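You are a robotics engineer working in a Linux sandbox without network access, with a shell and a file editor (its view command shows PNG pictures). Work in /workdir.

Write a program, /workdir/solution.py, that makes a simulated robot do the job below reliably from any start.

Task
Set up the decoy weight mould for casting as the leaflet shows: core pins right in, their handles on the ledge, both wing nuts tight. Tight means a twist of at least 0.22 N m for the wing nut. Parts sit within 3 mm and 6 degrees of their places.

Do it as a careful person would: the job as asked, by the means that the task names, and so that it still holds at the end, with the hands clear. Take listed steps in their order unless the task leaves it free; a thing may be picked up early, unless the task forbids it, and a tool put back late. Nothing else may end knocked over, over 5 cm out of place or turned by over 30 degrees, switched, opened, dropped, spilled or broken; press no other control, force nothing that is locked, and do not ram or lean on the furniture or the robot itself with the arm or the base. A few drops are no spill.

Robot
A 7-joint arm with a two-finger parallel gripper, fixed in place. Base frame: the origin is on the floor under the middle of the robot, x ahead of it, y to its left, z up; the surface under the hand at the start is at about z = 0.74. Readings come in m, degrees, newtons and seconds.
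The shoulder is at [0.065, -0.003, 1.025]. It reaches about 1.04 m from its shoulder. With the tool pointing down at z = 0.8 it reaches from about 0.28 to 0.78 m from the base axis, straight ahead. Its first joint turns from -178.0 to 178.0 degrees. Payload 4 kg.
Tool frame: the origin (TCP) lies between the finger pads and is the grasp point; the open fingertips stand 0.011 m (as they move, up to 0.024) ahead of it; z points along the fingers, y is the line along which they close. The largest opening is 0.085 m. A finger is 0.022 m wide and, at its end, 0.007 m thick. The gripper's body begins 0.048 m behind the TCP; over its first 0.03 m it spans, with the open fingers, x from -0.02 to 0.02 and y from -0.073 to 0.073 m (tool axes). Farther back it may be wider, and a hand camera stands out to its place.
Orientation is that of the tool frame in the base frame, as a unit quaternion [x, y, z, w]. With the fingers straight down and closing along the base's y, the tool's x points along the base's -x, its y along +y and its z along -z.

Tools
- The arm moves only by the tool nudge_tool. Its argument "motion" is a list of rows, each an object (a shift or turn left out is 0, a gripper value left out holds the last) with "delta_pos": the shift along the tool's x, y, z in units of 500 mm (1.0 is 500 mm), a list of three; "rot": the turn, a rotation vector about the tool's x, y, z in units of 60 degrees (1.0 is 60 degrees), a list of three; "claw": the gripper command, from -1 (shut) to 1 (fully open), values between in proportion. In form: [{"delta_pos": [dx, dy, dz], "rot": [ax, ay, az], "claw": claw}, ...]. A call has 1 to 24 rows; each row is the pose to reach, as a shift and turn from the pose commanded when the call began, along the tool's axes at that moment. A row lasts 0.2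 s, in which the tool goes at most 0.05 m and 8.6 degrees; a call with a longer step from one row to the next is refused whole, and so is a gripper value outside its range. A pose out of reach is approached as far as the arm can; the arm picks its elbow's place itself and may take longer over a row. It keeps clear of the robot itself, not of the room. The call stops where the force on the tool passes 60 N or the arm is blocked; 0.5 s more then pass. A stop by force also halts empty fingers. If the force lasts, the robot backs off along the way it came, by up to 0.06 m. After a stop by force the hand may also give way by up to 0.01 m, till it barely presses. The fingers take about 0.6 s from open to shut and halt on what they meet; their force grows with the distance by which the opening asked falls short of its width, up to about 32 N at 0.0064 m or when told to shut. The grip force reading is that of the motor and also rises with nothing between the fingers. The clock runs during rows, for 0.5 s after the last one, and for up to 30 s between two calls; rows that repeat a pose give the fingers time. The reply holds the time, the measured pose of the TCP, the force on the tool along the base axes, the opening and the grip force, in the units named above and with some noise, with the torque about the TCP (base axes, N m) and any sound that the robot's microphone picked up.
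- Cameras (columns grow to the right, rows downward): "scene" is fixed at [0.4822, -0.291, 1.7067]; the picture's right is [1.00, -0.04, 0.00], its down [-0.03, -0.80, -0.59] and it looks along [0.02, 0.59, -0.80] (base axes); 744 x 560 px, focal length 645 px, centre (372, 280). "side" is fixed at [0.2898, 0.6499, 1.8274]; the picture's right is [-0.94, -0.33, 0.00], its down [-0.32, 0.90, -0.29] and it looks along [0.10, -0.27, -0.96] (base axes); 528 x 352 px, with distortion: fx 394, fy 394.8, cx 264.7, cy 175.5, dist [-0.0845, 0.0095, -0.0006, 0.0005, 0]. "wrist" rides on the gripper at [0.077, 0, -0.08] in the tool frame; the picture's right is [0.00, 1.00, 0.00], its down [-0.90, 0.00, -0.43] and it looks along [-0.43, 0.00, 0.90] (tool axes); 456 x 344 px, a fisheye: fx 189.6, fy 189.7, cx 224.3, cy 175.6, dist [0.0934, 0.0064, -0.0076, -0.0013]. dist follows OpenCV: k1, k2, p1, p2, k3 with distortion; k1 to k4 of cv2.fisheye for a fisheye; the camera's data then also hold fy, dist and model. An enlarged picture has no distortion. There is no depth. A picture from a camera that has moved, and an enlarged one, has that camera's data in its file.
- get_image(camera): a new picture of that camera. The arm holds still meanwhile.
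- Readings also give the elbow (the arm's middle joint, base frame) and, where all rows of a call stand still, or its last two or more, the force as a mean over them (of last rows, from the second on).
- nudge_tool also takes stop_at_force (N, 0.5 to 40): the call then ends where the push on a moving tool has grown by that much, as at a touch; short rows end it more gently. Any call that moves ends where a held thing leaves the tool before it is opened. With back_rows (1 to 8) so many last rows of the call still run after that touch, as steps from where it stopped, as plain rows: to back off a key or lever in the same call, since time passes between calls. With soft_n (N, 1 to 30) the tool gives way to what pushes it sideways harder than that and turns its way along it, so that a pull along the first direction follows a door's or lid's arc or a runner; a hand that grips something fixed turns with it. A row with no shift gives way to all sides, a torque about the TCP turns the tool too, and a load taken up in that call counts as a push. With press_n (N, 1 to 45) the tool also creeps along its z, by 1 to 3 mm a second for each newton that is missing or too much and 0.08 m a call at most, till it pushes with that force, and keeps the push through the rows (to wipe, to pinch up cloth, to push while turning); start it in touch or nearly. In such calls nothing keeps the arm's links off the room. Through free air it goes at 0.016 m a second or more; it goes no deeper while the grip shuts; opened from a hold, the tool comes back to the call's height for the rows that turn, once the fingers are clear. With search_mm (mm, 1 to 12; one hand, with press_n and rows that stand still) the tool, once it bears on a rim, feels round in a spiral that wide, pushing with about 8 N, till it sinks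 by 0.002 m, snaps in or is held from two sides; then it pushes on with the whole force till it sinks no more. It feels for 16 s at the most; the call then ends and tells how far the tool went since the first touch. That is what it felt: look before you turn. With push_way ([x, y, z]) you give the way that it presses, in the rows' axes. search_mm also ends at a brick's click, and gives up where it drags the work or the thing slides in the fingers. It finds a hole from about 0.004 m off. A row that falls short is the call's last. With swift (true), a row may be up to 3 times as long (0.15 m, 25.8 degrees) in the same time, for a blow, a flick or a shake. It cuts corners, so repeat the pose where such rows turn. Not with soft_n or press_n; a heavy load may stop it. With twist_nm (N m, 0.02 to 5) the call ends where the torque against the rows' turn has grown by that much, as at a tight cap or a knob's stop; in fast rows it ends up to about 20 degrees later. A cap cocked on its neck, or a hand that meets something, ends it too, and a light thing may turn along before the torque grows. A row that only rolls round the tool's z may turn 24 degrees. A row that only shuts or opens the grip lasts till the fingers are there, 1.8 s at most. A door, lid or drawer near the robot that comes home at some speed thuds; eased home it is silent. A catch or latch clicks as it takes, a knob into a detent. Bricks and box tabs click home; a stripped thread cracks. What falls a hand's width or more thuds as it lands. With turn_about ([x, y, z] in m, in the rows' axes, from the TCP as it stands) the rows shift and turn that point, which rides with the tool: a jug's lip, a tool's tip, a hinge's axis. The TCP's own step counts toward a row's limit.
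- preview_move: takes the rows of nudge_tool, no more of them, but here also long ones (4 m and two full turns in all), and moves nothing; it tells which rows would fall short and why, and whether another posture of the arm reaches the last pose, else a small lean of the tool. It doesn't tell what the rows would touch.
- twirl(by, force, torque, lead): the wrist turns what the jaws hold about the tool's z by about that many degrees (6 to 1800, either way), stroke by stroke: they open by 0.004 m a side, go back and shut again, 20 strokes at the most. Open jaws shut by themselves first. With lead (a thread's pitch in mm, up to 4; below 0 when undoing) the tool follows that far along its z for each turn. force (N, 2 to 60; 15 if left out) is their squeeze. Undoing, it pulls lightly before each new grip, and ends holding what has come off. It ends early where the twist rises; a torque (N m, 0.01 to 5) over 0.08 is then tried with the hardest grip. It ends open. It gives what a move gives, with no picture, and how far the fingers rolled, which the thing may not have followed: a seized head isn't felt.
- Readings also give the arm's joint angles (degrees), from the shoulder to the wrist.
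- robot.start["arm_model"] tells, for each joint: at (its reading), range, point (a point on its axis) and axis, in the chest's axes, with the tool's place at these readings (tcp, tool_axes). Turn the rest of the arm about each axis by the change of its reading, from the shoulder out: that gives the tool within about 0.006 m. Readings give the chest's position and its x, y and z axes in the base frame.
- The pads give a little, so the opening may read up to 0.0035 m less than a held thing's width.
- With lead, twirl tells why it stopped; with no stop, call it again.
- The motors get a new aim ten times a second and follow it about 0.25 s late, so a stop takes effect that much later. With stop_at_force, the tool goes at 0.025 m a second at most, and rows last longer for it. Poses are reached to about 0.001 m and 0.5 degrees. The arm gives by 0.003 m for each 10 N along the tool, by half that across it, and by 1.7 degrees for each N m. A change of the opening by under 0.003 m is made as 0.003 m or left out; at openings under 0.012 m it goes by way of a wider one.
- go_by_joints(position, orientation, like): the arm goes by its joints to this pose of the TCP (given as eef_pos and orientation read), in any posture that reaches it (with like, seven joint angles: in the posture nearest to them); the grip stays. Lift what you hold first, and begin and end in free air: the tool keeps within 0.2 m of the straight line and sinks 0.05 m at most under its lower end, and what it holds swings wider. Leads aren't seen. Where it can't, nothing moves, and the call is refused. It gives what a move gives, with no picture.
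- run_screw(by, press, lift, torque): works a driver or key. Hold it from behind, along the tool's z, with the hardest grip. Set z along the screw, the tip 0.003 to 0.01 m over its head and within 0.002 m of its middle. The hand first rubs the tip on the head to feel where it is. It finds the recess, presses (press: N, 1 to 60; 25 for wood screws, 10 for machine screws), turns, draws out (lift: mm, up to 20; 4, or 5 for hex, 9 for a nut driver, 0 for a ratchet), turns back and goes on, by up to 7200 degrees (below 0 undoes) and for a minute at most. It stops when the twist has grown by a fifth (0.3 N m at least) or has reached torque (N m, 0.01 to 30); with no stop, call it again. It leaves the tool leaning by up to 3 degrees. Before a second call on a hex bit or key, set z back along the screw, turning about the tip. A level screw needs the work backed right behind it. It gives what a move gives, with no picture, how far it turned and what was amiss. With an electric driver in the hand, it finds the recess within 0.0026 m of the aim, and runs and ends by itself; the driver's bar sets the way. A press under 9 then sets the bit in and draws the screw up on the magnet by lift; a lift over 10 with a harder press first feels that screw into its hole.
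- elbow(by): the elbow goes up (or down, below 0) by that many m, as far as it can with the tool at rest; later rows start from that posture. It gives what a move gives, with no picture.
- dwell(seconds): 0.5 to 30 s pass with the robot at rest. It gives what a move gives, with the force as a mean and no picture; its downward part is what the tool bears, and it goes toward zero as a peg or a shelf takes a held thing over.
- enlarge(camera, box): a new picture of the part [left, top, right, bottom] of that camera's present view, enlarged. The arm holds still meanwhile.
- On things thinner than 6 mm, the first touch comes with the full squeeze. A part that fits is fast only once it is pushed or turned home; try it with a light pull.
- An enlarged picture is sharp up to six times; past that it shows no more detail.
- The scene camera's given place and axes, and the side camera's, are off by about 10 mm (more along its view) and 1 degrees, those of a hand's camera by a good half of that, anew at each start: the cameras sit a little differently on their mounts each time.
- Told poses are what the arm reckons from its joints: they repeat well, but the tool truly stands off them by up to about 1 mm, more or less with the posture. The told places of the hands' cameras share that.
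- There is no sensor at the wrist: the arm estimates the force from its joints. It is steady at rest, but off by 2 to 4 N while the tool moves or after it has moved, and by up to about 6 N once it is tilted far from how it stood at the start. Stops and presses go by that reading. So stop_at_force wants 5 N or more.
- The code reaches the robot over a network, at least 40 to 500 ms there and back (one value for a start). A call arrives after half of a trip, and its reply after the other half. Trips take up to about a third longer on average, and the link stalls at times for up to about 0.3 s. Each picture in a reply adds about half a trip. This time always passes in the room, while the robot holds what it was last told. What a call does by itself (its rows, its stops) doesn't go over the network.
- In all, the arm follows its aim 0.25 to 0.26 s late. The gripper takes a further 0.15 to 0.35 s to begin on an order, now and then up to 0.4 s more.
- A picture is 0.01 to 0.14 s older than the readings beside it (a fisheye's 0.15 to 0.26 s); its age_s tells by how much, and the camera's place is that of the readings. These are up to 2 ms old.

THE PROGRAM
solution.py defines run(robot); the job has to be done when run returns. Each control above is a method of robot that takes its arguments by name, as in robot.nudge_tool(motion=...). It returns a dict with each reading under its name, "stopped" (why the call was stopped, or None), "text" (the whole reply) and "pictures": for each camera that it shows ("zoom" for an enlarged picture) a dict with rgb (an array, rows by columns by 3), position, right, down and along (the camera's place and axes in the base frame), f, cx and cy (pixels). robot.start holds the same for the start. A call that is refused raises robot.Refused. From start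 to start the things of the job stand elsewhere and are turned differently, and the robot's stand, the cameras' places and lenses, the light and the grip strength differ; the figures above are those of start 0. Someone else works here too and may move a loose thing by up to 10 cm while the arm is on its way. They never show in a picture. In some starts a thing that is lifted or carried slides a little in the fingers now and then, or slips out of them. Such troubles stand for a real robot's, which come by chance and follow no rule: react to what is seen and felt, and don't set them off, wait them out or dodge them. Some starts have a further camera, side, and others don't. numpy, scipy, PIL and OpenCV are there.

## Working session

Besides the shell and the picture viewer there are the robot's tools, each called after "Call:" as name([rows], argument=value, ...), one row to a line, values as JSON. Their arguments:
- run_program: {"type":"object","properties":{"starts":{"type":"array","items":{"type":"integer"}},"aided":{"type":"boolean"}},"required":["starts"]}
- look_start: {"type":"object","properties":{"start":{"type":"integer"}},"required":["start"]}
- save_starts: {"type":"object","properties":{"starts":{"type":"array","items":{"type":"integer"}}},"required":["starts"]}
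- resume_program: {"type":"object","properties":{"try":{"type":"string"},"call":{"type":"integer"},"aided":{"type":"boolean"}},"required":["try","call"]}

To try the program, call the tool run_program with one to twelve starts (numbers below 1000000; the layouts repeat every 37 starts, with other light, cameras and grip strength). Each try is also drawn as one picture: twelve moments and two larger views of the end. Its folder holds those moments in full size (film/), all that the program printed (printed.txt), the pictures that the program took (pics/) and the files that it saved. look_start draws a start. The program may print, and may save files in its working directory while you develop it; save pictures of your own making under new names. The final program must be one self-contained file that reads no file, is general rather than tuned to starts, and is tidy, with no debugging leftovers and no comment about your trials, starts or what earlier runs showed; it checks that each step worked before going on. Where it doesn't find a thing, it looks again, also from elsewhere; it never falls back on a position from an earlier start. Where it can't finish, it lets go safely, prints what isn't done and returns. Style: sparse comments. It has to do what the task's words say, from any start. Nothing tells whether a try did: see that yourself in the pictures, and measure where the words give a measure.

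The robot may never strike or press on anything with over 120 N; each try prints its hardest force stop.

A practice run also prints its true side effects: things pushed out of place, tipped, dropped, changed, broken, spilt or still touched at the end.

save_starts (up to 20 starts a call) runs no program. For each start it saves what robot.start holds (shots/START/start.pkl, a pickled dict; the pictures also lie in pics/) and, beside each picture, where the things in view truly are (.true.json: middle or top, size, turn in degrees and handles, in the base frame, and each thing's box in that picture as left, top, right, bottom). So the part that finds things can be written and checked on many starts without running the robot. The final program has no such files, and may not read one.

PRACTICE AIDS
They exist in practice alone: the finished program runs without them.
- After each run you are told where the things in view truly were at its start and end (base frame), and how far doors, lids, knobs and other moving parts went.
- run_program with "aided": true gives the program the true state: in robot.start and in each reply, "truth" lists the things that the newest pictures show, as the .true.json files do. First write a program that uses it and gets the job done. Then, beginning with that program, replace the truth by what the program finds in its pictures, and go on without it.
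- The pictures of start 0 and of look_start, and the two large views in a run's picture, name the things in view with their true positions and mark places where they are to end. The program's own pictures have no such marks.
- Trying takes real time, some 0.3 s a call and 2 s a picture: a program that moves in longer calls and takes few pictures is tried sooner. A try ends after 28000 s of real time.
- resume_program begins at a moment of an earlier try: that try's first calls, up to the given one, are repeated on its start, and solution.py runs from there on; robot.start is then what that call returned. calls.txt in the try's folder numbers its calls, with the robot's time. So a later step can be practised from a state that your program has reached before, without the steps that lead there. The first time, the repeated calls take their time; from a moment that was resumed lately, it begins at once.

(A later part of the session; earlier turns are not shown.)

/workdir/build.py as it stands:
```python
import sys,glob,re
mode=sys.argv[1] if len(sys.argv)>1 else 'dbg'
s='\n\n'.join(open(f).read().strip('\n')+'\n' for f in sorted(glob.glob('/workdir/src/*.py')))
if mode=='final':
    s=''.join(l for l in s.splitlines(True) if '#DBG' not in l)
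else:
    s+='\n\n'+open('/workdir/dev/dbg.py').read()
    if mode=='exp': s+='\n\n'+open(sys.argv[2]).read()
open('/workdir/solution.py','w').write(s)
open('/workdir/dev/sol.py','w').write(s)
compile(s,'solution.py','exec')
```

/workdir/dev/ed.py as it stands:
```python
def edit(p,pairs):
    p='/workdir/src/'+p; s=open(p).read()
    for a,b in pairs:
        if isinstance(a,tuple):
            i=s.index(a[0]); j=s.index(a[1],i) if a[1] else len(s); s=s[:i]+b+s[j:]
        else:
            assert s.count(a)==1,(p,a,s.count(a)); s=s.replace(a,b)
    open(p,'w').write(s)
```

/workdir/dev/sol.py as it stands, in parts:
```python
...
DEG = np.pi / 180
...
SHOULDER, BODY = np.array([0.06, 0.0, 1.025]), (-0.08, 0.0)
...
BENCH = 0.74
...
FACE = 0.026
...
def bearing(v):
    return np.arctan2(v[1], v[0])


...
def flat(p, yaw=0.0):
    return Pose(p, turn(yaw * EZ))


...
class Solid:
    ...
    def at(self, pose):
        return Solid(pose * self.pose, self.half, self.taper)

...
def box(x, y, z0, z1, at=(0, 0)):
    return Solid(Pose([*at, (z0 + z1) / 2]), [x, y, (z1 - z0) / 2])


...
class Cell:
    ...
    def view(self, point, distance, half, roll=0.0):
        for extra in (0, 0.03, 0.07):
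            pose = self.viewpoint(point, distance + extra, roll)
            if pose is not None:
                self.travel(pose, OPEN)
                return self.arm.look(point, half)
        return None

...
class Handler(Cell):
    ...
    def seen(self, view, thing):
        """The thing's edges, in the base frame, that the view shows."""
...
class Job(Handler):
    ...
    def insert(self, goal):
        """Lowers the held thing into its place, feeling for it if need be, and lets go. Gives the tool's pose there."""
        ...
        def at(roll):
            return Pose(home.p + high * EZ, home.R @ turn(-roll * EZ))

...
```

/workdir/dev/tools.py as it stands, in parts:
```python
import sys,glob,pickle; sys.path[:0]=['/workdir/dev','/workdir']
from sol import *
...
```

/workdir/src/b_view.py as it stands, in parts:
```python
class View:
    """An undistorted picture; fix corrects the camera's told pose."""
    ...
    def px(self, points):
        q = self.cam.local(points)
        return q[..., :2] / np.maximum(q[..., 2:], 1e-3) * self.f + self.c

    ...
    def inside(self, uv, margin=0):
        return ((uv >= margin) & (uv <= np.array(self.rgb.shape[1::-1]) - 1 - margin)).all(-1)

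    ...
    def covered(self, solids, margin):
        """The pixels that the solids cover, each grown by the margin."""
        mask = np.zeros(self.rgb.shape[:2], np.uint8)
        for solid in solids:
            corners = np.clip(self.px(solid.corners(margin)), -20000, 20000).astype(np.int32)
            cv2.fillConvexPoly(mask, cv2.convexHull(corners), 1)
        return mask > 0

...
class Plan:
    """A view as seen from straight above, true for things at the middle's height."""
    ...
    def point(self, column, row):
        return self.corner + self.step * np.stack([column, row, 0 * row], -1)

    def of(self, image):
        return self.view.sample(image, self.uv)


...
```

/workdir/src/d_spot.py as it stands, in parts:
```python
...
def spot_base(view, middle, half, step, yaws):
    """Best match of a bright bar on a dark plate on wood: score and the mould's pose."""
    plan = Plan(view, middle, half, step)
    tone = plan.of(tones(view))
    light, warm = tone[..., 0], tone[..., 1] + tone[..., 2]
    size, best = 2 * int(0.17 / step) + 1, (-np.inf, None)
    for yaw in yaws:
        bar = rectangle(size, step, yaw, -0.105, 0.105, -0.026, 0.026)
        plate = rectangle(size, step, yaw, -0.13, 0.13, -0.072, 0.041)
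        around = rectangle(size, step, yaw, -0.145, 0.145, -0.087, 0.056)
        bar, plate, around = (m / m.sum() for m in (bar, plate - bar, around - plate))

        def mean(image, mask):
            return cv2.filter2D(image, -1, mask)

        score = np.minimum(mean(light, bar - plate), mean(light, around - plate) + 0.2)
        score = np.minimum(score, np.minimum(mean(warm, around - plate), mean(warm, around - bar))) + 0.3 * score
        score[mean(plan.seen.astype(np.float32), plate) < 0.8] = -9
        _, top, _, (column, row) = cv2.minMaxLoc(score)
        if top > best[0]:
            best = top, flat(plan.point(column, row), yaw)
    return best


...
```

```bash
cd /workdir; cut -c1-330 runs/035_start304/say.txt | tail -32; cat src/e_arm.py src/f_room.py
```

```text
[c1 t8 r4] plain posture [39.4,16.1,-2.3,88.5,0.5,75.4,-0.3]
[c2 t8 r7] base 0.7024 [-0.19,0.4,0.766]
[c2 t8 r8] travel gap [1.1,0.36] top 0.2998
[c3 t14 r11] rows 18  to [-0.1772,0.3803,0.9305] err [-0.1,0.2,-1.4] [-0.3,0.,-0.1] F [-0.08,-0.13,1.11] T [0.15,-0.12,0.06] w 0.0853 q [-43,95,63,-22]  
[c4 t14 r12] base view [0.03, 0.05, 0.05] [-0.1615,0.411,0.7592]
[c5 t15 r13] elbow [94.,32.3,-42.6,94.8,24.,62.6,-21.6]
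[c5 t15 r13] travel gap [0.05] top 0.335
[c6 t18 r14] rows 6  to [-0.1782,0.3818,1.075] err [-0.3,-1.2,0.1] [0.1,-0.2,0.2] F [-0.36,-1.07,2.31] T [0.01,-0.17,0.02] w 0.0853 q [-86,97,64,-32]  
[c7 t18 r16] base 0.3979 [-0.4,0.13,0.766]
[c8 t21 r18] elbow [61.3,24.7,-85.7,97.3,35.4,64.3,-31.5]
[c9 t25 r20] plain posture [76.4,16.3,-4.7,88.5,1.4,75.4,-1.3]
[c9 t25 r20] travel gap [0.2] top 0.2989
[c10 t29 r22] rows 19  to [-0.3752,0.1247,0.9305] err [40.,86.,16.3] [0.,0.2,-12.1] F [-0.2,0.6,0.3] T [-0.12,-0.09,0.] w 0.0853 q [-73,93,76,-39]  ["out of reach, approached as far as the arm can: row 15 (row 15: the arm would meet the robot's body; short by 0.02 m and 3.0 degrees)"]
[c11 t33 r25] plain posture [75.7,16.,-5.4,88.8,1.5,75.,-1.1]
[c11 t33 r25] travel gap [0.2] top 0.2994
[c12 t37 r27] rows 19  to [-0.3752,0.1247,0.9305] err [40.7,87.6,16.] [-0.2,0.1,-12.3] F [-0.2,-0.2,1.9] T [-0.03,0.08,0.29] w 0.0853 q [-73,93,76,-39]  ["out of reach, approached as far as the arm can: row 15 (row 15: the arm would meet the robot's body; short by 0.021 m and 3.0 degrees)"]
[c13 t40 r29] plain posture [75.9,16.,-5.1,88.9,1.4,75.,-1.2]
[c14 t41 r30] elbow [76.,16.,-5.1,88.9,1.4,75.,-1.3]
[c15 t43 r30] rows 4  to [0.1325,0.4122,1.0688] err [-0.2,0.8,0.3] [-0.3,-0.1,-0.] F [0.3,-0.5,-0.2] T [-0.04,-0.13,0.1] w 0.0853 q [-5,84,81,-2]  
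[c16 t44 r31] rows 4  to [0.1323,0.413,1.1691] err [-0.2,-0.6,-0.2] [0.,0.,0.] F [-0.4,-1.8,0.3] T [0.2,-0.21,0.05] w 0.0853 q [-6,66,99,-1]  
def fingertip(width):
    """How far the fingertips stand ahead of the TCP at this opening."""
    return np.sqrt(0.05715 ** 2 - (width / 2 - 0.0052) ** 2) - 0.0331


def wrist_of(pose):
    return pose.p - HAND * pose.R[:, 2]


def attitude(pose):
    """The tool's lean, and its roll from having the camera face away from the robot."""
    lean = swing(-EZ, pose.R[:, 2])
    return lean, wrap(bearing(turn(-lean) @ pose.R[:, 0]) - bearing(wrist_of(pose) - SHOULDER))


def wrist_bend(pose):
    """With the elbow up, how the tool points: along the forearm, to its side, and down from it."""
    out = wrist_of(pose) - SHOULDER
    d = np.linalg.norm(out)
    droop = np.arccos(np.clip((d * d + FOREARM ** 2 - UPPER_ARM ** 2) / (2 * d * FOREARM), -1, 1))
    hinge = unit(np.cross(EZ, out))
    forearm = turn(droop * hinge) @ out / d
    return np.array([forearm, hinge, np.cross(hinge, forearm)]) @ pose.R[:, 2]


def is_level(pose):
    """Whether the hand lies nearly level, with the wrist bent upward."""
    return pose.R[2, 2] > -0.6 and wrist_bend(pose)[2] < -0.3


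def reachable(pose, reach=REACH):
    """Whether the arm gets there with the elbow up and the hand clear of the body."""
    out = wrist_of(pose) - SHOULDER
    d = np.linalg.norm(out)
    if not 0.255 < d < reach or np.hypot(*out[:2]) < 0.17 or apart(pose.p, BODY) < 0.27:
        return False
    along, aside, down = wrist_bend(pose)
    if along < np.cos(110 * DEG) or heading(bearing(out)) @ pose.R[:, 2] < -0.45:
        return False
    if is_level(pose):
        return abs(aside) < -0.4 * down
    # A bent arm swings its elbow far out for a lean to the side.
    return down > 0.12 and (d > 0.64 or down > 2.2 * abs(aside) - 0.6)


def strain(pose):
    """The mean arm of the loads on the shoulder while the hand bears the mould top."""
    return 0.545 * apart(wrist_of(pose), SHOULDER) + 0.455 * apart(pose.p, SHOULDER)


class Arm:
    """Motion and pictures. Poses are in the frame in which the hand camera's place is told."""

    def __init__(self, robot):
        self.robot = robot
        self.lens = robot.start['pictures']['wrist']
        self.fix = np.zeros(6)
        self.bias, self.offsets = np.zeros(3), []
        self.read(robot.start)
        self.claw = 1.0 if self.width > 0.08 else -1.0
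        self.note(View(self.lens))
        self.aim = self.pose

    def read(self, reply):
        self.reply = reply
        self.pose = Pose(np.array(reply['eef_pos']) - self.bias, Rotation.from_quat(reply['orientation']).as_matrix())
        self.width = reply['gripper_width']
        self.force = np.array(reply.get('mean force', reply['wrist_force']))
        self.twist = reply['ft_torque'][2]
        self.stopped = reply['stopped']
        _STATE['t'] = reply['t']  #DBG
        return reply

    def note(self, view):
        self.offsets.append(np.array(self.reply['eef_pos']) - view.tool.p)
        self.bias = np.median(self.offsets, 0)
        self.pose = view.tool

    def call(self, name, **arguments):
        _tick()  #DBG
        self.last = getattr(self.robot, name)(**arguments); return self.last  #DBG
        return getattr(self.robot, name)(**arguments)

    def rows(self, poses, loaded=False, **options):
        """Runs through the poses; False if it was stopped. loaded: a touch may hold the arm off its last aim."""
        origin = self.aim if loaded else self.pose
        for first in range(0, len(poses), 24):
            steps = [origin.inv() * pose for pose in poses[first:first + 24]]
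            motion = [{'delta_pos': (s.p / 0.5).tolist(), 'rot': (rotvec(s.R) / (60 * DEG)).tolist(),
                       'claw': self.claw} for s in steps]
            self.read(self.call('nudge_tool', motion=motion, **options))
            self.aim = origin = poses[first + len(steps) - 1]
            dbg('rows', len(steps), options or '', 'to', origin.p, 'err', np.round((self.pose.p - origin.p) * 1e3, 1), np.round(rotvec(self.pose.R @ origin.R.T) / DEG, 1), 'F', self.force, 'T', np.array(self.reply['ft_torque']), 'w', self.width, 'q', np.round(self.reply['joint angles']).astype(int)[[2, 3, 5, 6]], (self.stopped or '').split(';')[0], [l for l in self.reply['text'].split('\n') if not l.startswith(('t:', 'eef', 'orient', 'wrist_f', 'ft_', 'grip', 'joint', 'elbow', 'chest', 'mean', 'stop'))] or '')  #DBG
            if self.stopped or 'press_n' in options:
                on_line = "row's line" in (self.stopped or '') and apart(origin.p, self.pose.p) < 0.005
                self.aim = Pose([*origin.p[:2], self.pose.p[2]], self.pose.R) if on_line else self.pose
            if self.stopped:
                return False
        return True

    def line(self, goal, step=0.04, rest=0, **options):
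        start = self.pose
        n = int(max(np.linalg.norm(goal.p - start.p) / step, angle_between(start, goal) / (8 * DEG))) + 1
        return self.rows([between(start, goal, (i + 1) / n) for i in range(n)] + [goal] * rest, **options)

    def set_claw(self, width):
        self.claw = float(np.clip(2 * width / OPEN - 1, -1, 1))

    def grip(self, width):
        self.set_claw(width)
        self.rows([self.aim] * 3, loaded=True)

    def rise(self, by, step=0.01, **options):
        return self.line(self.pose.shifted(by * EZ), step, **options)

    def is_at(self, pose):
        return np.linalg.norm(self.pose.p - pose.p) < 0.006 and angle_between(self.pose, pose) < 3 * DEG

    def plain_posture(self):
        """Draws back into free air and takes the elbow-up posture, with the camera facing away from the robot."""
        if self.pose.p[2] < BENCH + 0.2:
            self.line(within_reach(self.pose.shifted(0.08 * EZ)), 0.03)
            self.line(within_reach(Pose([*self.pose.p[:2], BENCH + 0.25], self.pose.R)))
        for r, height, most in ((0.42, 0.3, 80), (0.5, 0.35, 45), (0.35, 0.4, 0)):
            out = np.clip(bearing(self.pose.p - SHOULDER), -most * DEG, most * DEG)
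            goal = SHOULDER * [1, 1, 0] + r * heading(out) + (BENCH + height) * EZ
            try:
                self.read(self.call('go_by_joints', position=goal.tolist(), like=[out / DEG, 15, 0, 85, 0, 80, 0],
                                    orientation=Rotation.from_matrix(downward(out)).as_quat().tolist()))
                break
            except self.robot.Refused:
                self.line(Pose(goal, self.pose.R))
        self.aim = self.pose
        dbg('plain posture', np.array(self.reply['joint angles']))  #DBG

    def raise_elbow(self):
        self.read(self.call('elbow', by=0.3))
        dbg('elbow', np.array(self.reply['joint angles']))  #DBG

    def mend_posture(self):
        """Brings back an elbow that has swung aside, or a wrist that has flipped over."""
        if is_level(self.pose):
            return
        if abs(self.reply['joint angles'][2]) > 25 and self.pose.R[2, 2] < -0.8:
            self.raise_elbow()
        if abs(self.reply['joint angles'][2]) > 60 or self.reply['joint angles'][5] < 0:
            self.plain_posture()

    def picture(self, camera, box):
        box = [int(round(float(b))) for b in box]
        return self.call('enlarge', camera=camera, box=box)['pictures']['zoom']

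    def look(self, point, half):
        """An enlarged hand-camera view of about half (m) to each side of the point."""
        q = (self.pose * Pose(CAM_AT, CAM_AXES) * Pose(self.fix[:3], turn(self.fix[3:]))).local(point)
        angle = np.arctan2(np.hypot(*q[:2]), q[2])
        radius = angle * (1 + sum(k * angle ** (2 * i + 2) for i, k in enumerate(self.lens['dist'])))
        centre = np.array([self.lens['cx'], self.lens['cy']]) + self.lens['f'] * radius * unit(q[:2])
        size = np.array(self.lens['rgb'].shape[1::-1])
        side = np.clip(self.lens['f'] * np.arctan2(half, np.linalg.norm(q)), 34, 150)
        centre = np.clip(centre, side, size - side)
        view = View(self.picture('wrist', np.r_[centre - side, centre + side]), self.fix)
        self.note(view)
        dbg_view(view, point=np.array(point), half=half, width=self.width)  #DBG
        return view
def hand_balls(width):
    """Spheres (x, y, z, radius) that fill the hand at this opening."""
    tip, y = fingertip(width), width / 2
    balls = [(0, 0, -0.075, 0.027), (-0.038, 0, -0.125, 0.024), (0.08, 0, -0.095, 0.027), (0, 0, -HAND, 0.06)]
    balls += [(0, 0, z, 0.04) for z in (-0.11, -0.15, -0.19, -0.24)]
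    for s in (-1, 1):
        balls += [(x, s * (y + 0.0033), tip - z, 0.0033) for x in (-0.0078, 0, 0.0078) for z in (0.0033, 0.009)]
        balls += [(x, s * (y + 0.006), tip - z, 0.006) for x in (-0.006, 0, 0.006) for z in (0.015, 0.025, 0.035)]
        balls += [(x, s * (y + 0.018), tip - 0.052, 0.014) for x in (-0.006, 0.006)]
        balls += [(0, s * 0.052, -0.065, 0.021), (0.058, s * 0.025, -0.16, 0.028)]
    return np.array(balls)


def fingers(tool, width):
    """The fingers as solids, for what they hide."""
    tip, y = fingertip(width), width / 2
    return [part.at(tool) for s in PAIR for part in (box(0.0115, 0.004, tip - 0.04, tip, (0, s * (y + 0.0035))),
                                                     box(0.0115, 0.007, tip - 0.04, tip - 0.01, (0, s * (y + 0.007))),
                                                     box(0.02, 0.018, -0.07, tip - 0.037, (0, s * (y + 0.016))))]


def clearance(poses, balls, solids, floor=-1.0):
    """The least gap, at each pose, between the spheres and the solids or the floor."""
    points = np.stack([pose(balls[:, :3]) for pose in poses])
    gap = points[..., 2] - floor
    for solid in solids:
        gap = np.minimum(gap, solid.distance(points))
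    return (gap - balls[:, 3]).min(1)


def within_reach(pose):
    """The pose, moved towards or away from the robot just as far as the arm needs."""
    out = wrist_of(pose) - SHOULDER
    r = np.hypot(*out[:2])
    limits = np.sqrt(np.maximum(np.array([0.265, REACH + 0.002]) ** 2 - out[2] ** 2, 0.18 ** 2))
    return pose.shifted((np.clip(r, *limits) - r) * heading(bearing(out)))


def gap_between(a, b):
    """How far the hand and what it holds go, at the most, from pose a to pose b."""
    return max(np.linalg.norm(b.p - a.p), 0.1 * angle_between(a, b))


def spaced(poses, step):
    """Poses along the same way, but evenly spread: a step or 8 degrees apart at the most."""
    cost = np.cumsum([0] + [max(gap_between(a, b) / step, angle_between(a, b) / (8 * DEG), 1e-6)
                            for a, b in zip(poses, poses[1:])])
    marks = np.interp(np.linspace(0, cost[-1], int(cost[-1]) + 2), cost, np.arange(len(poses)))
    return [between(poses[int(t)], poses[int(t) + 1], t % 1) for t in marks.clip(0, len(poses) - 1.000001)]


def route(start, goal, roll, bow):
    """Poses from the start to the goal, round the robot and with an inward bow."""
    (lean0, _), (lean1, roll1) = attitude(start), attitude(goal)
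    a, b = start.p - SHOULDER, goal.p - SHOULDER
    yaw0 = bearing(wrist_of(start) - SHOULDER) + roll
    yaw1 = yaw0 + roll1 - roll + wrap(bearing(wrist_of(goal) - SHOULDER) - bearing(wrist_of(start) - SHOULDER))

    def across(t):
        r = np.hypot(*a[:2]) * (1 - t) + np.hypot(*b[:2]) * t - bow * np.sqrt(4 * t * (1 - t))
        p = SHOULDER + r * heading(bearing(a) + t * wrap(bearing(b) - bearing(a))) + (a[2] + t * (b[2] - a[2])) * EZ
        return within_reach(Pose(p, downward(yaw0 + t * (yaw1 - yaw0), lean0 + t * (lean1 - lean0))))

    return spaced([across(t) for t in np.linspace(0, 1, 41)], 0.01)


def lifted(poses, balls, solids, margin, ends):
    """How much each pose must rise for a way between the ends' heights that keeps the margin and is nowhere steep."""
    along = np.cumsum([0] + [gap_between(a, b) for a, b in zip(poses, poses[1:])])
    rise, close = np.zeros(len(poses)), np.arange(len(poses))
    rise[[0, -1]] = np.maximum(ends - np.array([poses[0].p[2], poses[-1].p[2]]), 0)
    for step in [0.006] * 10 + [0.02] * 5 + [0.2]:
        close = close[clearance([poses[i].shifted(rise[i] * EZ) for i in close], balls, solids) < margin[close]]
        if not len(close):
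            break
        rise[close] += step
    return (rise - np.abs(along - along[:, None])).max(1)
```

View /workdir/runs/035_start304/film.png

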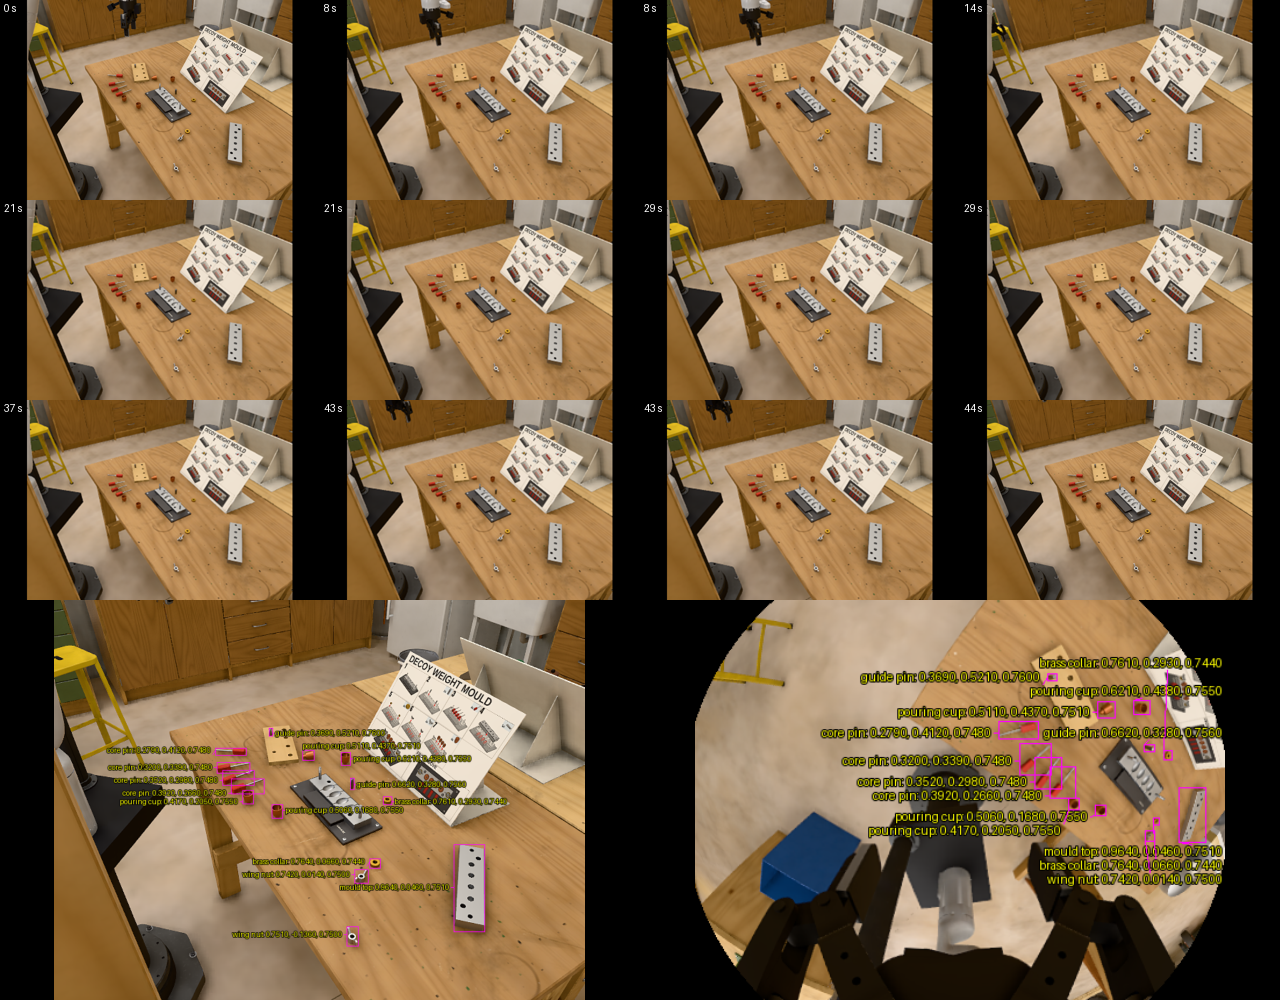

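```bash
cd /workdir && cat src/b_view.py; ls shots | tr '\n' ' '; ls dev
```

```text
class View:
    """An undistorted picture; fix corrects the camera's told pose."""

    def __init__(self, picture, fix=None):
        self.rgb = np.ascontiguousarray(picture['rgb'][..., :3], np.uint8)
        self.f = picture['f']
        self.c = np.array([picture['cx'], picture['cy']]) - 0.5
        self.p0 = np.array(picture['position'], float)
        self.R0 = Rotation.from_matrix(np.array([picture[k] for k in ('right', 'down', 'along')]).T).as_matrix()
        self.tool = Pose(self.p0, self.R0) * Pose(CAM_AT, CAM_AXES).inv()
        self.edges = cv2.GaussianBlur(16 * np.sqrt(self.rgb.astype(np.float32) + 4), (0, 0), 0.8)
        self.correct(np.zeros(6) if fix is None else fix)

    def correct(self, fix):
        self.fix = fix
        self.cam = Pose(self.p0, self.R0) * Pose(fix[:3], turn(fix[3:6]))

    def px(self, points):
        q = self.cam.local(points)
        return q[..., :2] / np.maximum(q[..., 2:], 1e-3) * self.f + self.c

    def ray(self, uv):
        return np.insert((np.asarray(uv) - self.c) / self.f, 2, 1, axis=-1) @ self.cam.R.T

    def hit(self, uv, z):
        d = self.ray(uv)
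        return self.cam.p + d * (z - self.cam.p[2]) / np.minimum(d[..., 2:], -0.05)

    def inside(self, uv, margin=0):
        return ((uv >= margin) & (uv <= np.array(self.rgb.shape[1::-1]) - 1 - margin)).all(-1)

    def sample(self, image, uv):
        uv = np.clip(uv, -9999, 9999).astype(np.float32)
        grid = uv if uv.ndim == 3 else uv[:, None]
        out = cv2.remap(image, grid, None, cv2.INTER_LINEAR, borderMode=cv2.BORDER_REPLICATE)
        return out if uv.ndim == 3 else out[:, 0]

    def covered(self, solids, margin):
        """The pixels that the solids cover, each grown by the margin."""
        mask = np.zeros(self.rgb.shape[:2], np.uint8)
        for solid in solids:
            corners = np.clip(self.px(solid.corners(margin)), -20000, 20000).astype(np.int32)
            cv2.fillConvexPoly(mask, cv2.convexHull(corners), 1)
        return mask > 0

    def seek(self, uv, normal, span):
        """Offset along each normal to the strongest nearby edge, and its strength."""
        t = np.arange(-span - 1, span + 1.01, 0.5)
        profile = self.sample(self.edges, uv[:, None] + t[None, :, None] * normal[:, None])
        slope = np.linalg.norm(profile[:, 2:] - profile[:, :-2], axis=2)
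        t = t[1:-1]
        i = np.argmax((slope * np.exp(-0.5 * (t / span) ** 2))[:, 1:-1], 1) + 1
        a, b, c = (slope[np.arange(len(i)), i + k] for k in (-1, 0, 1))
        offset = t[i] + 0.5 * np.clip(0.5 * (a - c) / np.minimum(a - 2 * b + c, -1e-6), -1, 1)
        return offset, b * (self.inside(uv, 2) & (b >= a) & (b >= c))


class Plan:
    """A view as seen from straight above, true for things at the middle's height."""

    def __init__(self, view, middle, half, step):
        n = int(half / step)
        self.step, self.corner = step, np.array(middle) - [n * step, n * step, 0]
        x, y = np.meshgrid(np.arange(2 * n + 1), np.arange(2 * n + 1))
        self.view, self.uv = view, view.px(self.point(x, y))
        self.seen = view.inside(self.uv)

    def point(self, column, row):
        return self.corner + self.step * np.stack([column, row, 0 * row], -1)

    def of(self, image):
        return self.view.sample(image, self.uv)


# An outline is an array of rows: a point on an edge, then the edge's direction.
def arc(centre, r, n=32, start=0.0, end=2 * np.pi, ry=None):
    a = start + (np.arange(n) + 0.5) / n * (end - start)
    ry = r if ry is None else ry
    return np.c_[centre + np.c_[r * np.cos(a), ry * np.sin(a), 0 * a], -r * np.sin(a), ry * np.cos(a), 0 * a]


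def segment(a, b, n=12):
    a, b = np.array(a, float), np.array(b, float)
    return np.c_[a + np.outer((np.arange(n) + 0.5) / n, b - a), np.tile(b - a, (n, 1))]


def placed(outline, pose):
    return np.c_[pose(outline[:, :3]), outline[:, 3:] @ pose.R.T]


def traced(view, outline):
    uv = view.px(outline[:, :3])
    along = view.px(outline[:, :3] + 1e-3 * outline[:, 3:]) - uv
    along /= np.linalg.norm(along, axis=1, keepdims=True) + 1e-12
    return uv, np.c_[along[:, 1], -along[:, 0]]


def fit_edges(views, outlines, sigma, spans=(8, 6, 4, 3, 2, 2), start=None):
    """Finds x so that outlines(x), one per view, lie on edges. Gives x and the share that does."""
    sigma = np.array(sigma, float)
    x = np.zeros(len(sigma)) if start is None else np.array(start, float)
    free = np.nonzero(sigma)[0]
    for span in spans:
        traces = [traced(v, o) for v, o in zip(views, outlines(x))]
        found = [v.seek(uv, normal, span) for v, (uv, normal) in zip(views, traces)]
        visible = np.concatenate([v.inside(uv, 2) for v, (uv, _) in zip(views, traces)])
        uv, normal = (np.vstack(a) for a in zip(*traces))
        offset, strength = (np.concatenate(a) for a in zip(*found))
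        J = np.zeros((len(uv), len(free)))
        for column, i in enumerate(free):
            moved = np.vstack([v.px(o[:, :3]) for v, o in zip(views, outlines(x + 1e-5 * np.eye(len(x))[i]))])
            J[:, column] = ((moved - uv) * normal).sum(1) * sigma[i] / 1e-5
        trust, rest = np.clip(strength / 4 - 0.75, 0, 1), offset
        for k in range(6):
            w = trust / (1 + (rest / max(0.5, 0.5 * span * 0.7 ** k)) ** 2) ** 2
            step = np.linalg.solve(J.T @ (J * w[:, None]) + np.eye(len(free)),
                                   J.T @ (w * offset) - x[free] / sigma[free])
            rest = offset - J @ step
        x[free] += step * sigma[free]
    outlines(x)
    return x, float((trust * (np.abs(rest) < 1.2)).sum() / max(visible.sum(), 0.3 * len(visible)))


def fit_pose(views, outline, pose, sigma, spans=(8, 6, 4, 3, 2, 2)):
    """outline(eye) gives a thing's edges, in its own frame, as seen from the point eye."""
    shapes = [outline(pose.local(v.cam.p)) for v in views]
    x, share = fit_edges(views, lambda x: [placed(s, pose.nudged(x)) for s in shapes], sigma, spans)
    return pose.nudged(x), share


def slide(view, outline, span):
    """The shift in pixels, up to span each way, that lays an outline best on edges."""
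    uv, normal = traced(view, outline)
    gx, gy = (cv2.Sobel(view.edges, -1, *d, scale=0.125) for d in ((1, 0), (0, 1)))
    votes = np.zeros((2 * span + 1, 2 * span + 1), np.float32)
    for centre, (nx, ny) in zip(uv[view.inside(uv)], normal[view.inside(uv)]):
        a, b = (cv2.getRectSubPix(g[..., 1].copy(), votes.shape, tuple(centre)) for g in (gx, gy))
        votes += np.minimum(np.abs(a * nx + b * ny), 8)
    return np.array(cv2.minMaxLoc(cv2.GaussianBlur(votes, (0, 0), 1.5))[3]) - span


def snap(view, outline, pose, sigma, reach):
    """Like fit_pose, for a thing that may be as far as reach (m) from the pose, at the same height."""
    edges = placed(outline(pose.local(view.cam.p)), pose)
    if not len(edges):
        return pose, 0.0
    middle = edges[:, :3].mean(0)
    shift = slide(view, edges, int(reach * view.f / np.linalg.norm(middle - view.cam.p)) + 2)
    return fit_pose([view], outline, pose.shifted(view.hit(view.px(middle) + shift, middle[2]) - middle), sigma)
0 1 10 11 12 13 14 15 16 17 18 19 2 3 4 5 6 7 8 9 dbg.py
e018.pkl
e020.pkl
e021.pkl
e022.pkl
e023.pkl
e024.pkl
e025.pkl
e026.pkl
e027.pkl
e028.pkl
e029.pkl
e030.pkl
e031.pkl
e032.pkl
e033.pkl
e034.pkl
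e035.pkl
e036.pkl
e037.pkl
e038.pkl
e039.pkl
e040.pkl
e041.pkl
e042.pkl
e043.pkl
e044.pkl
e045.pkl
e046.pkl
e047.pkl
e048.pkl
e049.pkl
e050.pkl
e051.pkl
e052.pkl
e053.pkl
e054.pkl
e055.pkl
e056.pkl
e057.pkl
e058.pkl
e059.pkl
e060.pkl
e061.pkl
e062.pkl
e063.pkl
e064.pkl
e065.pkl
e066.pkl
e067.pkl
e068.pkl
e069.pkl
e070.pkl
e071.pkl
e072.pkl
e073.pkl
e074.pkl
e075.pkl
e076.pkl
e077.pkl
e078.pkl
e079.pkl
e080.pkl
e081.pkl
e082.pkl
e083.pkl
e084.pkl
e085.pkl
e086.pkl
e087.pkl
e088.pkl
e089.pkl
e090.pkl
e091.pkl
e092.pkl
e093.pkl
e094.pkl
e095.pkl
e096.pkl
e097.pkl
e098.pkl
e099.pkl
e1.py
e100.pkl
e101.pkl
e102.pkl
e103.pkl
e104.pkl
e105.pkl
e106.pkl
e107.pkl
e108.pkl
e109.pkl
e110.pkl
e111.pkl
e112.pkl
e113.pkl
e114.pkl
e115.pkl
e116.pkl
e117.pkl
e118.pkl
e119.pkl
e120.pkl
e121.pkl
e122.pkl
e123.pkl
e124.pkl
e125.pkl
e126.pkl
e127.pkl
e128.pkl
e129.pkl
e130.pkl
e134.pkl
e135.pkl
e136.pkl
e140.pkl
e141.pkl
e142.pkl
e143.pkl
e144.pkl
e145.pkl
e146.pkl
e147.pkl
e148.pkl
e152.pkl
e153.pkl
e157.pkl
e158.pkl
e160.pkl
e161.pkl
e162.pkl
e163.pkl
e167.pkl
e169.pkl
e170.pkl
e171.pkl
e172.pkl
e184.pkl
e197.pkl
e2.py
e206.pkl
e207.pkl
e3.py
e4.py
e_drop.py
e_farnut.py
e_hook.py
e_lift.py
e_right.py
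ed.py
ef.py
fake.py
kin.py
layouts.pkl
log.sh
m10.py
m5.py
m6.py
m7.py
m8.py
m9.py
meas1.py
meas2.py
meas3.py
meas4.py
meas5.py
mklay.py
resume.py
rsum.sh
show.py
sol.py
sol_old.py
st.py
stats.py
sum.sh
t_base.py
t_cf.py
t_draw.py
t_far.py
t_fit.py
t_ih.py
t_leaf.py
t_ly.py
t_ly2.py
t_ly3.py
t_ly4.py
t_lying.py
t_lying2.py
t_lying3.py
t_m.py
t_mix.py
t_pin.py
t_plan.py
t_right.py
t_show.py
t_spot.py
t_top.py
t_way.py
tools.py
```

Call:
save_starts(starts=[333,334,335,336,337,338,339,340,341,342,343,344,345,346,347,348,349,350,351,352])

```text
shots/333: start.pkl, pics/000_scene.true.json, pics/000_wrist.true.json, pics/000_side.true.json
shots/334: start.pkl, pics/000_scene.true.json, pics/000_wrist.true.json, pics/000_side.true.json
shots/335: start.pkl, pics/000_scene.true.json, pics/000_wrist.true.json, pics/000_side.true.json
shots/336: start.pkl, pics/000_scene.true.json, pics/000_wrist.true.json, pics/000_side.true.json
shots/337: start.pkl, pics/000_scene.true.json, pics/000_wrist.true.json, pics/000_side.true.json
shots/338: start.pkl, pics/000_scene.true.json, pics/000_wrist.true.json, pics/000_side.true.json
shots/339: start.pkl, pics/000_scene.true.json, pics/000_wrist.true.json, pics/000_side.true.json
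shots/340: start.pkl, pics/000_scene.true.json, pics/000_wrist.true.json, pics/000_side.true.json
shots/341: start.pkl, pics/000_scene.true.json, pics/000_wrist.true.json, pics/000_side.true.json
shots/342: start.pkl, pics/000_scene.true.json, pics/000_wrist.true.json, pics/000_side.true.json
shots/343: start.pkl, pics/000_scene.true.json, pics/000_wrist.true.json, pics/000_side.true.json
shots/344: start.pkl, pics/000_scene.true.json, pics/000_wrist.true.json, pics/000_side.true.json
shots/345: start.pkl, pics/000_scene.true.json, pics/000_wrist.true.json, pics/000_side.true.json
shots/346: start.pkl, pics/000_scene.true.json, pics/000_wrist.true.json, pics/000_side.true.json
shots/347: start.pkl, pics/000_scene.true.json, pics/000_wrist.true.json, pics/000_side.true.json
shots/348: start.pkl, pics/000_scene.true.json, pics/000_wrist.true.json, pics/000_side.true.json
shots/349: start.pkl, pics/000_scene.true.json, pics/000_wrist.true.json, pics/000_side.true.json
shots/350: start.pkl, pics/000_scene.true.json, pics/000_wrist.true.json, pics/000_side.true.json
shots/351: start.pkl, pics/000_scene.true.json, pics/000_wrist.true.json, pics/000_side.true.json
shots/352: start.pkl, pics/000_scene.true.json, pics/000_wrist.true.json, pics/000_side.true.json
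```

Call:
save_starts(starts=[296,297,298,299,300,301,302,303,304,305,306,307,308,309,310,311,312,313,314,315])

```text
shots/296: start.pkl, pics/000_scene.true.json, pics/000_wrist.true.json, pics/000_side.true.json
shots/297: start.pkl, pics/000_scene.true.json, pics/000_wrist.true.json, pics/000_side.true.json
shots/298: start.pkl, pics/000_scene.true.json, pics/000_wrist.true.json, pics/000_side.true.json
shots/299: start.pkl, pics/000_scene.true.json, pics/000_wrist.true.json, pics/000_side.true.json
shots/300: start.pkl, pics/000_scene.true.json, pics/000_wrist.true.json, pics/000_side.true.json
shots/301: start.pkl, pics/000_scene.true.json, pics/000_wrist.true.json, pics/000_side.true.json
shots/302: start.pkl, pics/000_scene.true.json, pics/000_wrist.true.json, pics/000_side.true.json
shots/303: start.pkl, pics/000_scene.true.json, pics/000_wrist.true.json, pics/000_side.true.json
shots/304: start.pkl, pics/000_scene.true.json, pics/000_wrist.true.json, pics/000_side.true.json
shots/305: start.pkl, pics/000_scene.true.json, pics/000_wrist.true.json, pics/000_side.true.json
shots/306: start.pkl, pics/000_scene.true.json, pics/000_wrist.true.json, pics/000_side.true.json
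shots/307: start.pkl, pics/000_scene.true.json, pics/000_wrist.true.json, pics/000_side.true.json
shots/308: start.pkl, pics/000_scene.true.json, pics/000_wrist.true.json, pics/000_side.true.json
shots/309: start.pkl, pics/000_scene.true.json, pics/000_wrist.true.json, pics/000_side.true.json
shots/310: start.pkl, pics/000_scene.true.json, pics/000_wrist.true.json, pics/000_side.true.json
shots/311: start.pkl, pics/000_scene.true.json, pics/000_wrist.true.json, pics/000_side.true.json
shots/312: start.pkl, pics/000_scene.true.json, pics/000_wrist.true.json, pics/000_side.true.json
shots/313: start.pkl, pics/000_scene.true.json, pics/000_wrist.true.json, pics/000_side.true.json
shots/314: start.pkl, pics/000_scene.true.json, pics/000_wrist.true.json, pics/000_side.true.json
shots/315: start.pkl, pics/000_scene.true.json, pics/000_wrist.true.json, pics/000_side.true.json
```

```bash
cd /workdir && cat dev/t_base.py; python3 - <<'EOF'
import pickle
d=pickle.load(open('/workdir/shots/304/start.pkl','rb'))
print({k:(v if k!='rgb' else v.shape) for k,v in d['pictures']['scene'].items()})
print(d['eef_pos'])
import numpy as np
for s in range(296,316):
    d=pickle.load(open(f'/workdir/shots/{s}/start.pkl','rb')); p=d['pictures']['scene']
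    print(s,np.round(d['eef_pos'],2),np.round(p['position'],2),np.round(p['along'],2),p['rgb'].shape,round(p['f']),p.get('dist'))
EOF
```

```text
from tools import *
import time
out={}
for i in range(20):
    s=pickle.load(open(f'/workdir/shots/{i}/start.pkl','rb')); v=View(s['pictures']['scene']); t=time.time()
    sc,pose=spot_base(v,[.3,0,BENCH+.02],.75,.005,np.arange(0,360,7.5)*DEG)
    d=pose.p-SHOULDER
    print(i,round(sc,2),pose.p.round(3),round(bearing(pose.R[:,0])/DEG),'r',np.hypot(*d[:2]).round(3),'studs',[np.hypot(*(q-SHOULDER)[:2]).round(3) for q in pose(STUDS)],round(wrap(bearing(pose.R[:,1])-bearing(d))/DEG),round(time.time()-t,1))
{'position': array([ 0.8244, -0.6484,  1.4694]), 'right': array([0.9706, 0.2409, 0.    ]), 'down': array([ 0.148 , -0.5962, -0.789 ]), 'along': array([-0.1901,  0.7658, -0.6143]), 'f': 641.1, 'cx': 372.0, 'cy': 280.0, 'age_s': 0.109, 'rgb': (560, 744, 3)}
[0.4331, 0.3284, 1.0694]
296 [0.41 0.19 1.02] [-0.29  0.66  1.42] [ 0.74 -0.26 -0.62] (560, 744, 3) 633 None
297 [ 0.46 -0.01  1.11] [-0.24  0.42  1.57] [ 0.67 -0.07 -0.74] (560, 744, 3) 670 None
298 [0.45 0.1  1.03] [ 0.25 -0.93  1.4 ] [ 0.25  0.76 -0.6 ] (560, 744, 3) 678 None
299 [0.3  0.33 1.08] [ 0.8  -0.29  1.66] [-0.3   0.53 -0.79] (560, 744, 3) 558 None
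300 [0.45 0.3  1.04] [ 0.91 -0.57  1.41] [-0.36  0.74 -0.56] (560, 744, 3) 699 None
301 [0.26 0.4  1.02] [ 0.55 -0.48  1.56] [-0.12  0.68 -0.73] (560, 744, 3) 635 None
302 [0.31 0.36 1.06] [ 0.2  -1.08  1.56] [ 0.24  0.81 -0.54] (560, 744, 3) 769 None
303 [0.47 0.13 1.02] [ 0.95 -0.45  1.41] [-0.42  0.67 -0.61] (560, 744, 3) 632 None
304 [0.43 0.33 1.07] [ 0.82 -0.65  1.47] [-0.19  0.77 -0.61] (560, 744, 3) 641 None
305 [ 0.54 -0.04  1.01] [-0.15  0.37  1.6 ] [ 0.65 -0.11 -0.75] (560, 744, 3) 645 None
306 [0.27 0.37 1.07] [-0.25  0.51  1.49] [ 0.66 -0.18 -0.73] (560, 744, 3) 647 None
307 [ 0.46 -0.05  1.08] [ 1.02 -0.47  1.41] [-0.44  0.66 -0.61] (560, 744, 3) 579 None
308 [0.17 0.33 1.11] [ 0.77 -0.37  1.55] [-0.24  0.66 -0.71] (560, 744, 3) 628 None
309 [ 0.46 -0.02  1.09] [ 0.93 -0.34  1.64] [-0.3   0.55 -0.78] (560, 744, 3) 582 None
310 [0.26 0.39 1.05] [ 0.75 -0.51  1.55] [-0.24  0.72 -0.65] (560, 744, 3) 671 None
311 [ 0.42 -0.19  1.09] [ 0.17 -0.88  1.69] [ 0.26  0.56 -0.78] (560, 744, 3) 623 None
312 [0.04 0.37 1.08] [-0.18  0.7   1.48] [ 0.63 -0.37 -0.68] (560, 744, 3) 622 None
313 [0.49 0.17 1.01] [-0.13  0.43  1.62] [ 0.56 -0.1  -0.82] (560, 744, 3) 625 None
314 [ 0.42 -0.18  1.1 ] [ 0.1  -1.09  1.81] [ 0.25  0.68 -0.69] (560, 744, 3) 769 None
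315 [0.48 0.24 1.09] [ 0.8  -0.39  1.66] [-0.26  0.53 -0.81] (560, 744, 3) 669 None
```

```bash
cd /workdir && cat > /tmp/e2.py <<'EOF'
import sys; sys.path.insert(0,'/workdir/dev')
from ed import edit
edit('d_spot.py',[
('''    """Best match of a bright bar on a dark plate on wood: score and the mould's pose."""
    plan = Plan(view, middle, half, step)
''','''    """Best match, in front of the robot, of a bright bar on a dark plate on wood: score and the mould's pose."""
    plan = Plan(view, middle, half, step)
    x, y, _ = np.moveaxis(plan.points - SHOULDER, -1, 0)
    workable = (x > 0.05) & (0.28 < np.hypot(x, y)) & (np.hypot(x, y) < 0.9)
'''),
("score[mean(plan.seen.astype(np.float32), plate) < 0.8] = -9","score[~workable | (mean(plan.seen.astype(np.float32), plate) < 0.8)] = -9"),
("flat(plan.point(column, row), yaw)","flat(plan.points[row, column], yaw)"),
])
edit('b_view.py',[
(("        n = int(half / step)\n        self.step","    def of(self"),
'''        x, y = np.meshgrid(*[np.arange(-int(half / step), int(half / step) + 1) * step] * 2)
        self.points = middle + np.dstack([x, y, 0 * x])
        self.view, self.uv = view, view.px(self.points)
        self.seen = view.inside(self.uv)

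'''),
])
EOF
python3 /tmp/e2.py; sed -n '/^class Plan/,/^# An outline/p' src/b_view.py; grep -n "Plan(\|plan\.point" src/*.py; python3 build.py
cat > dev/t_base2.py <<'EOF'
from tools import *
import multiprocessing as mp, os
def one(i):
    s=pickle.load(open(f'/workdir/shots/{i}/start.pkl','rb')); v=View(s['pictures']['scene'])
    sc,pose=spot_base(v,[.3,0,BENCH+FACE],.75,.005,np.arange(0,360,7.5)*DEG)
    # runner-up
    v2=View(s['pictures']['scene']); m=v.covered([box(.15,.09,-.03,.01,(0,-.015)).at(pose)],0)
    v2.rgb=v2.rgb.copy(); v2.rgb[m]=np.median(v.rgb[v.covered([box(.2,.14,-.03,.01,(0,-.015)).at(pose)],0)&~m],0)
    sc2,p2=spot_base(v2,[.3,0,BENCH+FACE],.75,.005,np.arange(0,360,7.5)*DEG)
    return i,sc,pose.p,bearing(pose.R[:,0]),sc2,p2.p
if __name__=='__main__':
    S=sorted(int(x) for x in os.listdir('/workdir/shots'))
    with mp.Pool(2) as P: R=P.map(one,S)
    for k in range(20):
        print(k,' | '.join(f'{i} {sc:.2f} {p[0]:.2f},{p[1]:.2f} {y/DEG:.0f} (2nd {s2:.2f})' for i,sc,p,y,s2,p2 in R if i%37==k))
EOF
cd dev && time python3 t_base2.py
```

```text
class Plan:
    """A view as seen from straight above, true for things at the middle's height."""

    def __init__(self, view, middle, half, step):
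        x, y = np.meshgrid(*[np.arange(-int(half / step), int(half / step) + 1) * step] * 2)
        self.points = middle + np.dstack([x, y, 0 * x])
        self.view, self.uv = view, view.px(self.points)
        self.seen = view.inside(self.uv)

    def of(self, image):
        return self.view.sample(image, self.uv)


# An outline is an array of rows: a point on an edge, then the edge's direction.
src/d_spot.py:16:    plan = Plan(view, middle, half, step)
src/d_spot.py:17:    x, y, _ = np.moveaxis(plan.points - SHOULDER, -1, 0)
src/d_spot.py:36:            best = top, flat(plan.points[row, column], yaw)
0 0 0.64 0.54,0.35 -45 (2nd 0.24) | 296 0.57 0.52,0.39 -45 (2nd 0.27) | 333 0.56 0.55,0.36 -52 (2nd 0.27)
1 1 0.57 0.61,0.30 -45 (2nd 0.27) | 297 0.61 0.60,0.34 -45 (2nd 0.32) | 334 0.76 0.56,0.33 -45 (2nd 0.34)
2 2 0.63 0.54,-0.11 -90 (2nd 0.31) | 298 0.61 0.54,-0.14 -90 (2nd 0.33) | 335 0.60 0.52,-0.11 -90 (2nd 0.28)
3 3 0.64 0.58,0.33 -45 (2nd 0.28) | 299 0.59 0.58,0.30 -45 (2nd 0.26) | 336 0.65 0.55,0.33 -45 (2nd 0.33)
4 4 0.54 0.55,0.24 -45 (2nd 0.24) | 300 0.63 0.57,0.24 -45 (2nd 0.28) | 337 0.64 0.54,0.27 -45 (2nd 0.32)
5 5 0.55 0.56,0.27 -38 (2nd 0.30) | 301 0.63 0.54,0.25 -45 (2nd 0.29) | 338 0.63 0.54,0.30 -45 (2nd 0.30)
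6 6 0.73 0.62,0.02 -90 (2nd 0.31) | 302 0.60 0.60,-0.04 -90 (2nd 0.34) | 339 0.60 0.64,0.01 -90 (2nd 0.35)
7 7 0.63 0.56,0.24 -45 (2nd 0.28) | 303 0.68 0.57,0.22 -45 (2nd 0.28) | 340 0.64 0.59,0.21 -45 (2nd 0.28)
8 8 0.57 0.61,0.24 -45 (2nd 0.31) | 304 0.55 0.67,0.23 -45 (2nd 0.35) | 341 0.55 0.67,0.21 -45 (2nd 0.25)
9 9 0.57 0.71,0.29 -45 (2nd 0.24) | 305 0.60 0.68,0.26 -45 (2nd 0.30) | 342 0.61 0.68,0.28 -45 (2nd 0.27)
10 10 0.66 0.52,0.37 -45 (2nd 0.24) | 306 0.58 0.49,0.35 -45 (2nd 0.31) | 343 0.63 0.54,0.34 -45 (2nd 0.28)
11 11 0.65 0.58,0.21 -45 (2nd 0.38) | 307 0.66 0.58,0.23 -45 (2nd 0.29) | 344 0.60 0.57,0.26 -45 (2nd 0.28)
12 12 0.58 0.57,0.39 -45 (2nd 0.22) | 308 0.59 0.58,0.38 -45 (2nd 0.23) | 345 0.57 0.57,0.39 -45 (2nd 0.25)
13 13 0.67 0.67,0.32 -45 (2nd 0.27) | 309 0.56 0.66,0.33 -45 (2nd 0.27) | 346 0.54 0.58,0.30 -52 (2nd 0.26)
14 14 0.61 0.54,0.29 -45 (2nd 0.23) | 310 0.65 0.56,0.26 -45 (2nd 0.25) | 347 0.56 0.55,0.29 -52 (2nd 0.27)
15 15 0.62 0.52,-0.25 -90 (2nd 0.28) | 311 0.60 0.52,-0.24 -90 (2nd 0.26) | 348 0.66 0.53,-0.26 -90 (2nd 0.28)
16 16 0.56 0.61,0.35 -45 (2nd 0.25) | 312 0.71 0.59,0.37 -45 (2nd 0.32) | 349 0.61 0.63,0.34 -45 (2nd 0.25)
17 17 0.61 0.55,0.32 -45 (2nd 0.24) | 313 0.64 0.54,0.33 -45 (2nd 0.30) | 350 0.72 0.56,0.34 -45 (2nd 0.25)
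18 18 0.63 0.51,-0.11 -90 (2nd 0.28) | 314 0.59 0.52,-0.15 -90 (2nd 0.26) | 351 0.59 0.52,-0.14 -90 (2nd 0.29)
19 19 0.57 0.55,0.30 -45 (2nd 0.26) | 315 0.64 0.54,0.26 -45 (2nd 0.31) | 352 0.61 0.55,0.25 -45 (2nd 0.29)
real	0m54.909s
user	1m41.739s
sys	0m0.651s
```

```bash
cd /workdir && cat dev/resume.py build.py; grep -n "def dbg_state" -A12 dev/dbg.py
```

```text
import sys,glob,base64,zlib,subprocess
a=sys.argv[1].split(':'); d=glob.glob(f'/workdir/runs/{int(a[0]):03d}_start{a[1]}')[0]
blob=base64.b64encode(zlib.compress(open(f'{d}/s{int(sys.argv[2]):03d}.pkl','rb').read())).decode()
body=open(sys.argv[3]).read() if len(sys.argv)>3 else "def run(robot):\n    _load(robot).finish()\n"
open('/tmp/exp.py','w').write(f"def _load(robot,cls=None):\n    import zlib,base64\n    return _restore(cls or globals().get('Job') or Handler,robot,_pk.loads(zlib.decompress(base64.b64decode('{blob}'))))\n"+body)
subprocess.run(['python3','/workdir/build.py','exp','/tmp/exp.py']); print(d.split('/')[-1])
import sys,glob,re
mode=sys.argv[1] if len(sys.argv)>1 else 'dbg'
s='\n\n'.join(open(f).read().strip('\n')+'\n' for f in sorted(glob.glob('/workdir/src/*.py')))
if mode=='final':
    s=''.join(l for l in s.splitlines(True) if '#DBG' not in l)
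else:
    s+='\n\n'+open('/workdir/dev/dbg.py').read()
    if mode=='exp': s+='\n\n'+open(sys.argv[2]).read()
open('/workdir/solution.py','w').write(s)
open('/workdir/dev/sol.py','w').write(s)
compile(s,'solution.py','exec')
51:def dbg_state(c):
52-    a = c.arm
53-    lens = {k: v for k, v in a.lens.items() if k != 'rgb'}
54-    d = dict(cell=_pack({k: v for k, v in c.__dict__.items() if k != 'arm'}), shape=a.lens['rgb'].shape, n=_STATE['n'], calls=_STATE['calls'],
55-             arm=_pack(dict({k: v for k, v in a.__dict__.items() if k not in ('robot', 'reply', 'last', 'lens')}, lens=lens, offsets=a.offsets[-9:],
56-                            reply={k: v for k, v in a.reply.items() if k not in ('pictures', 'truth')})))
57-    _pk.dump(d, open('s%03d.pkl' % _STATE['calls'], 'wb'))
58-def _restore(cls, robot, d):
59-    c = object.__new__(cls); memo = {}
60-    c.lost = c.before = None; c.most_strain = STRAIN; c.setbacks = 0
61-    c.__dict__.update(_unpack(d['cell'], memo)); c.dice = np.random.default_rng(0)
62-    if 'hold' in c.__dict__: c.inside = c.__dict__.pop('hold')
63-    a = c.arm = object.__new__(Arm); a.__dict__.update(_unpack(d['arm'], memo)); a.robot = robot
```

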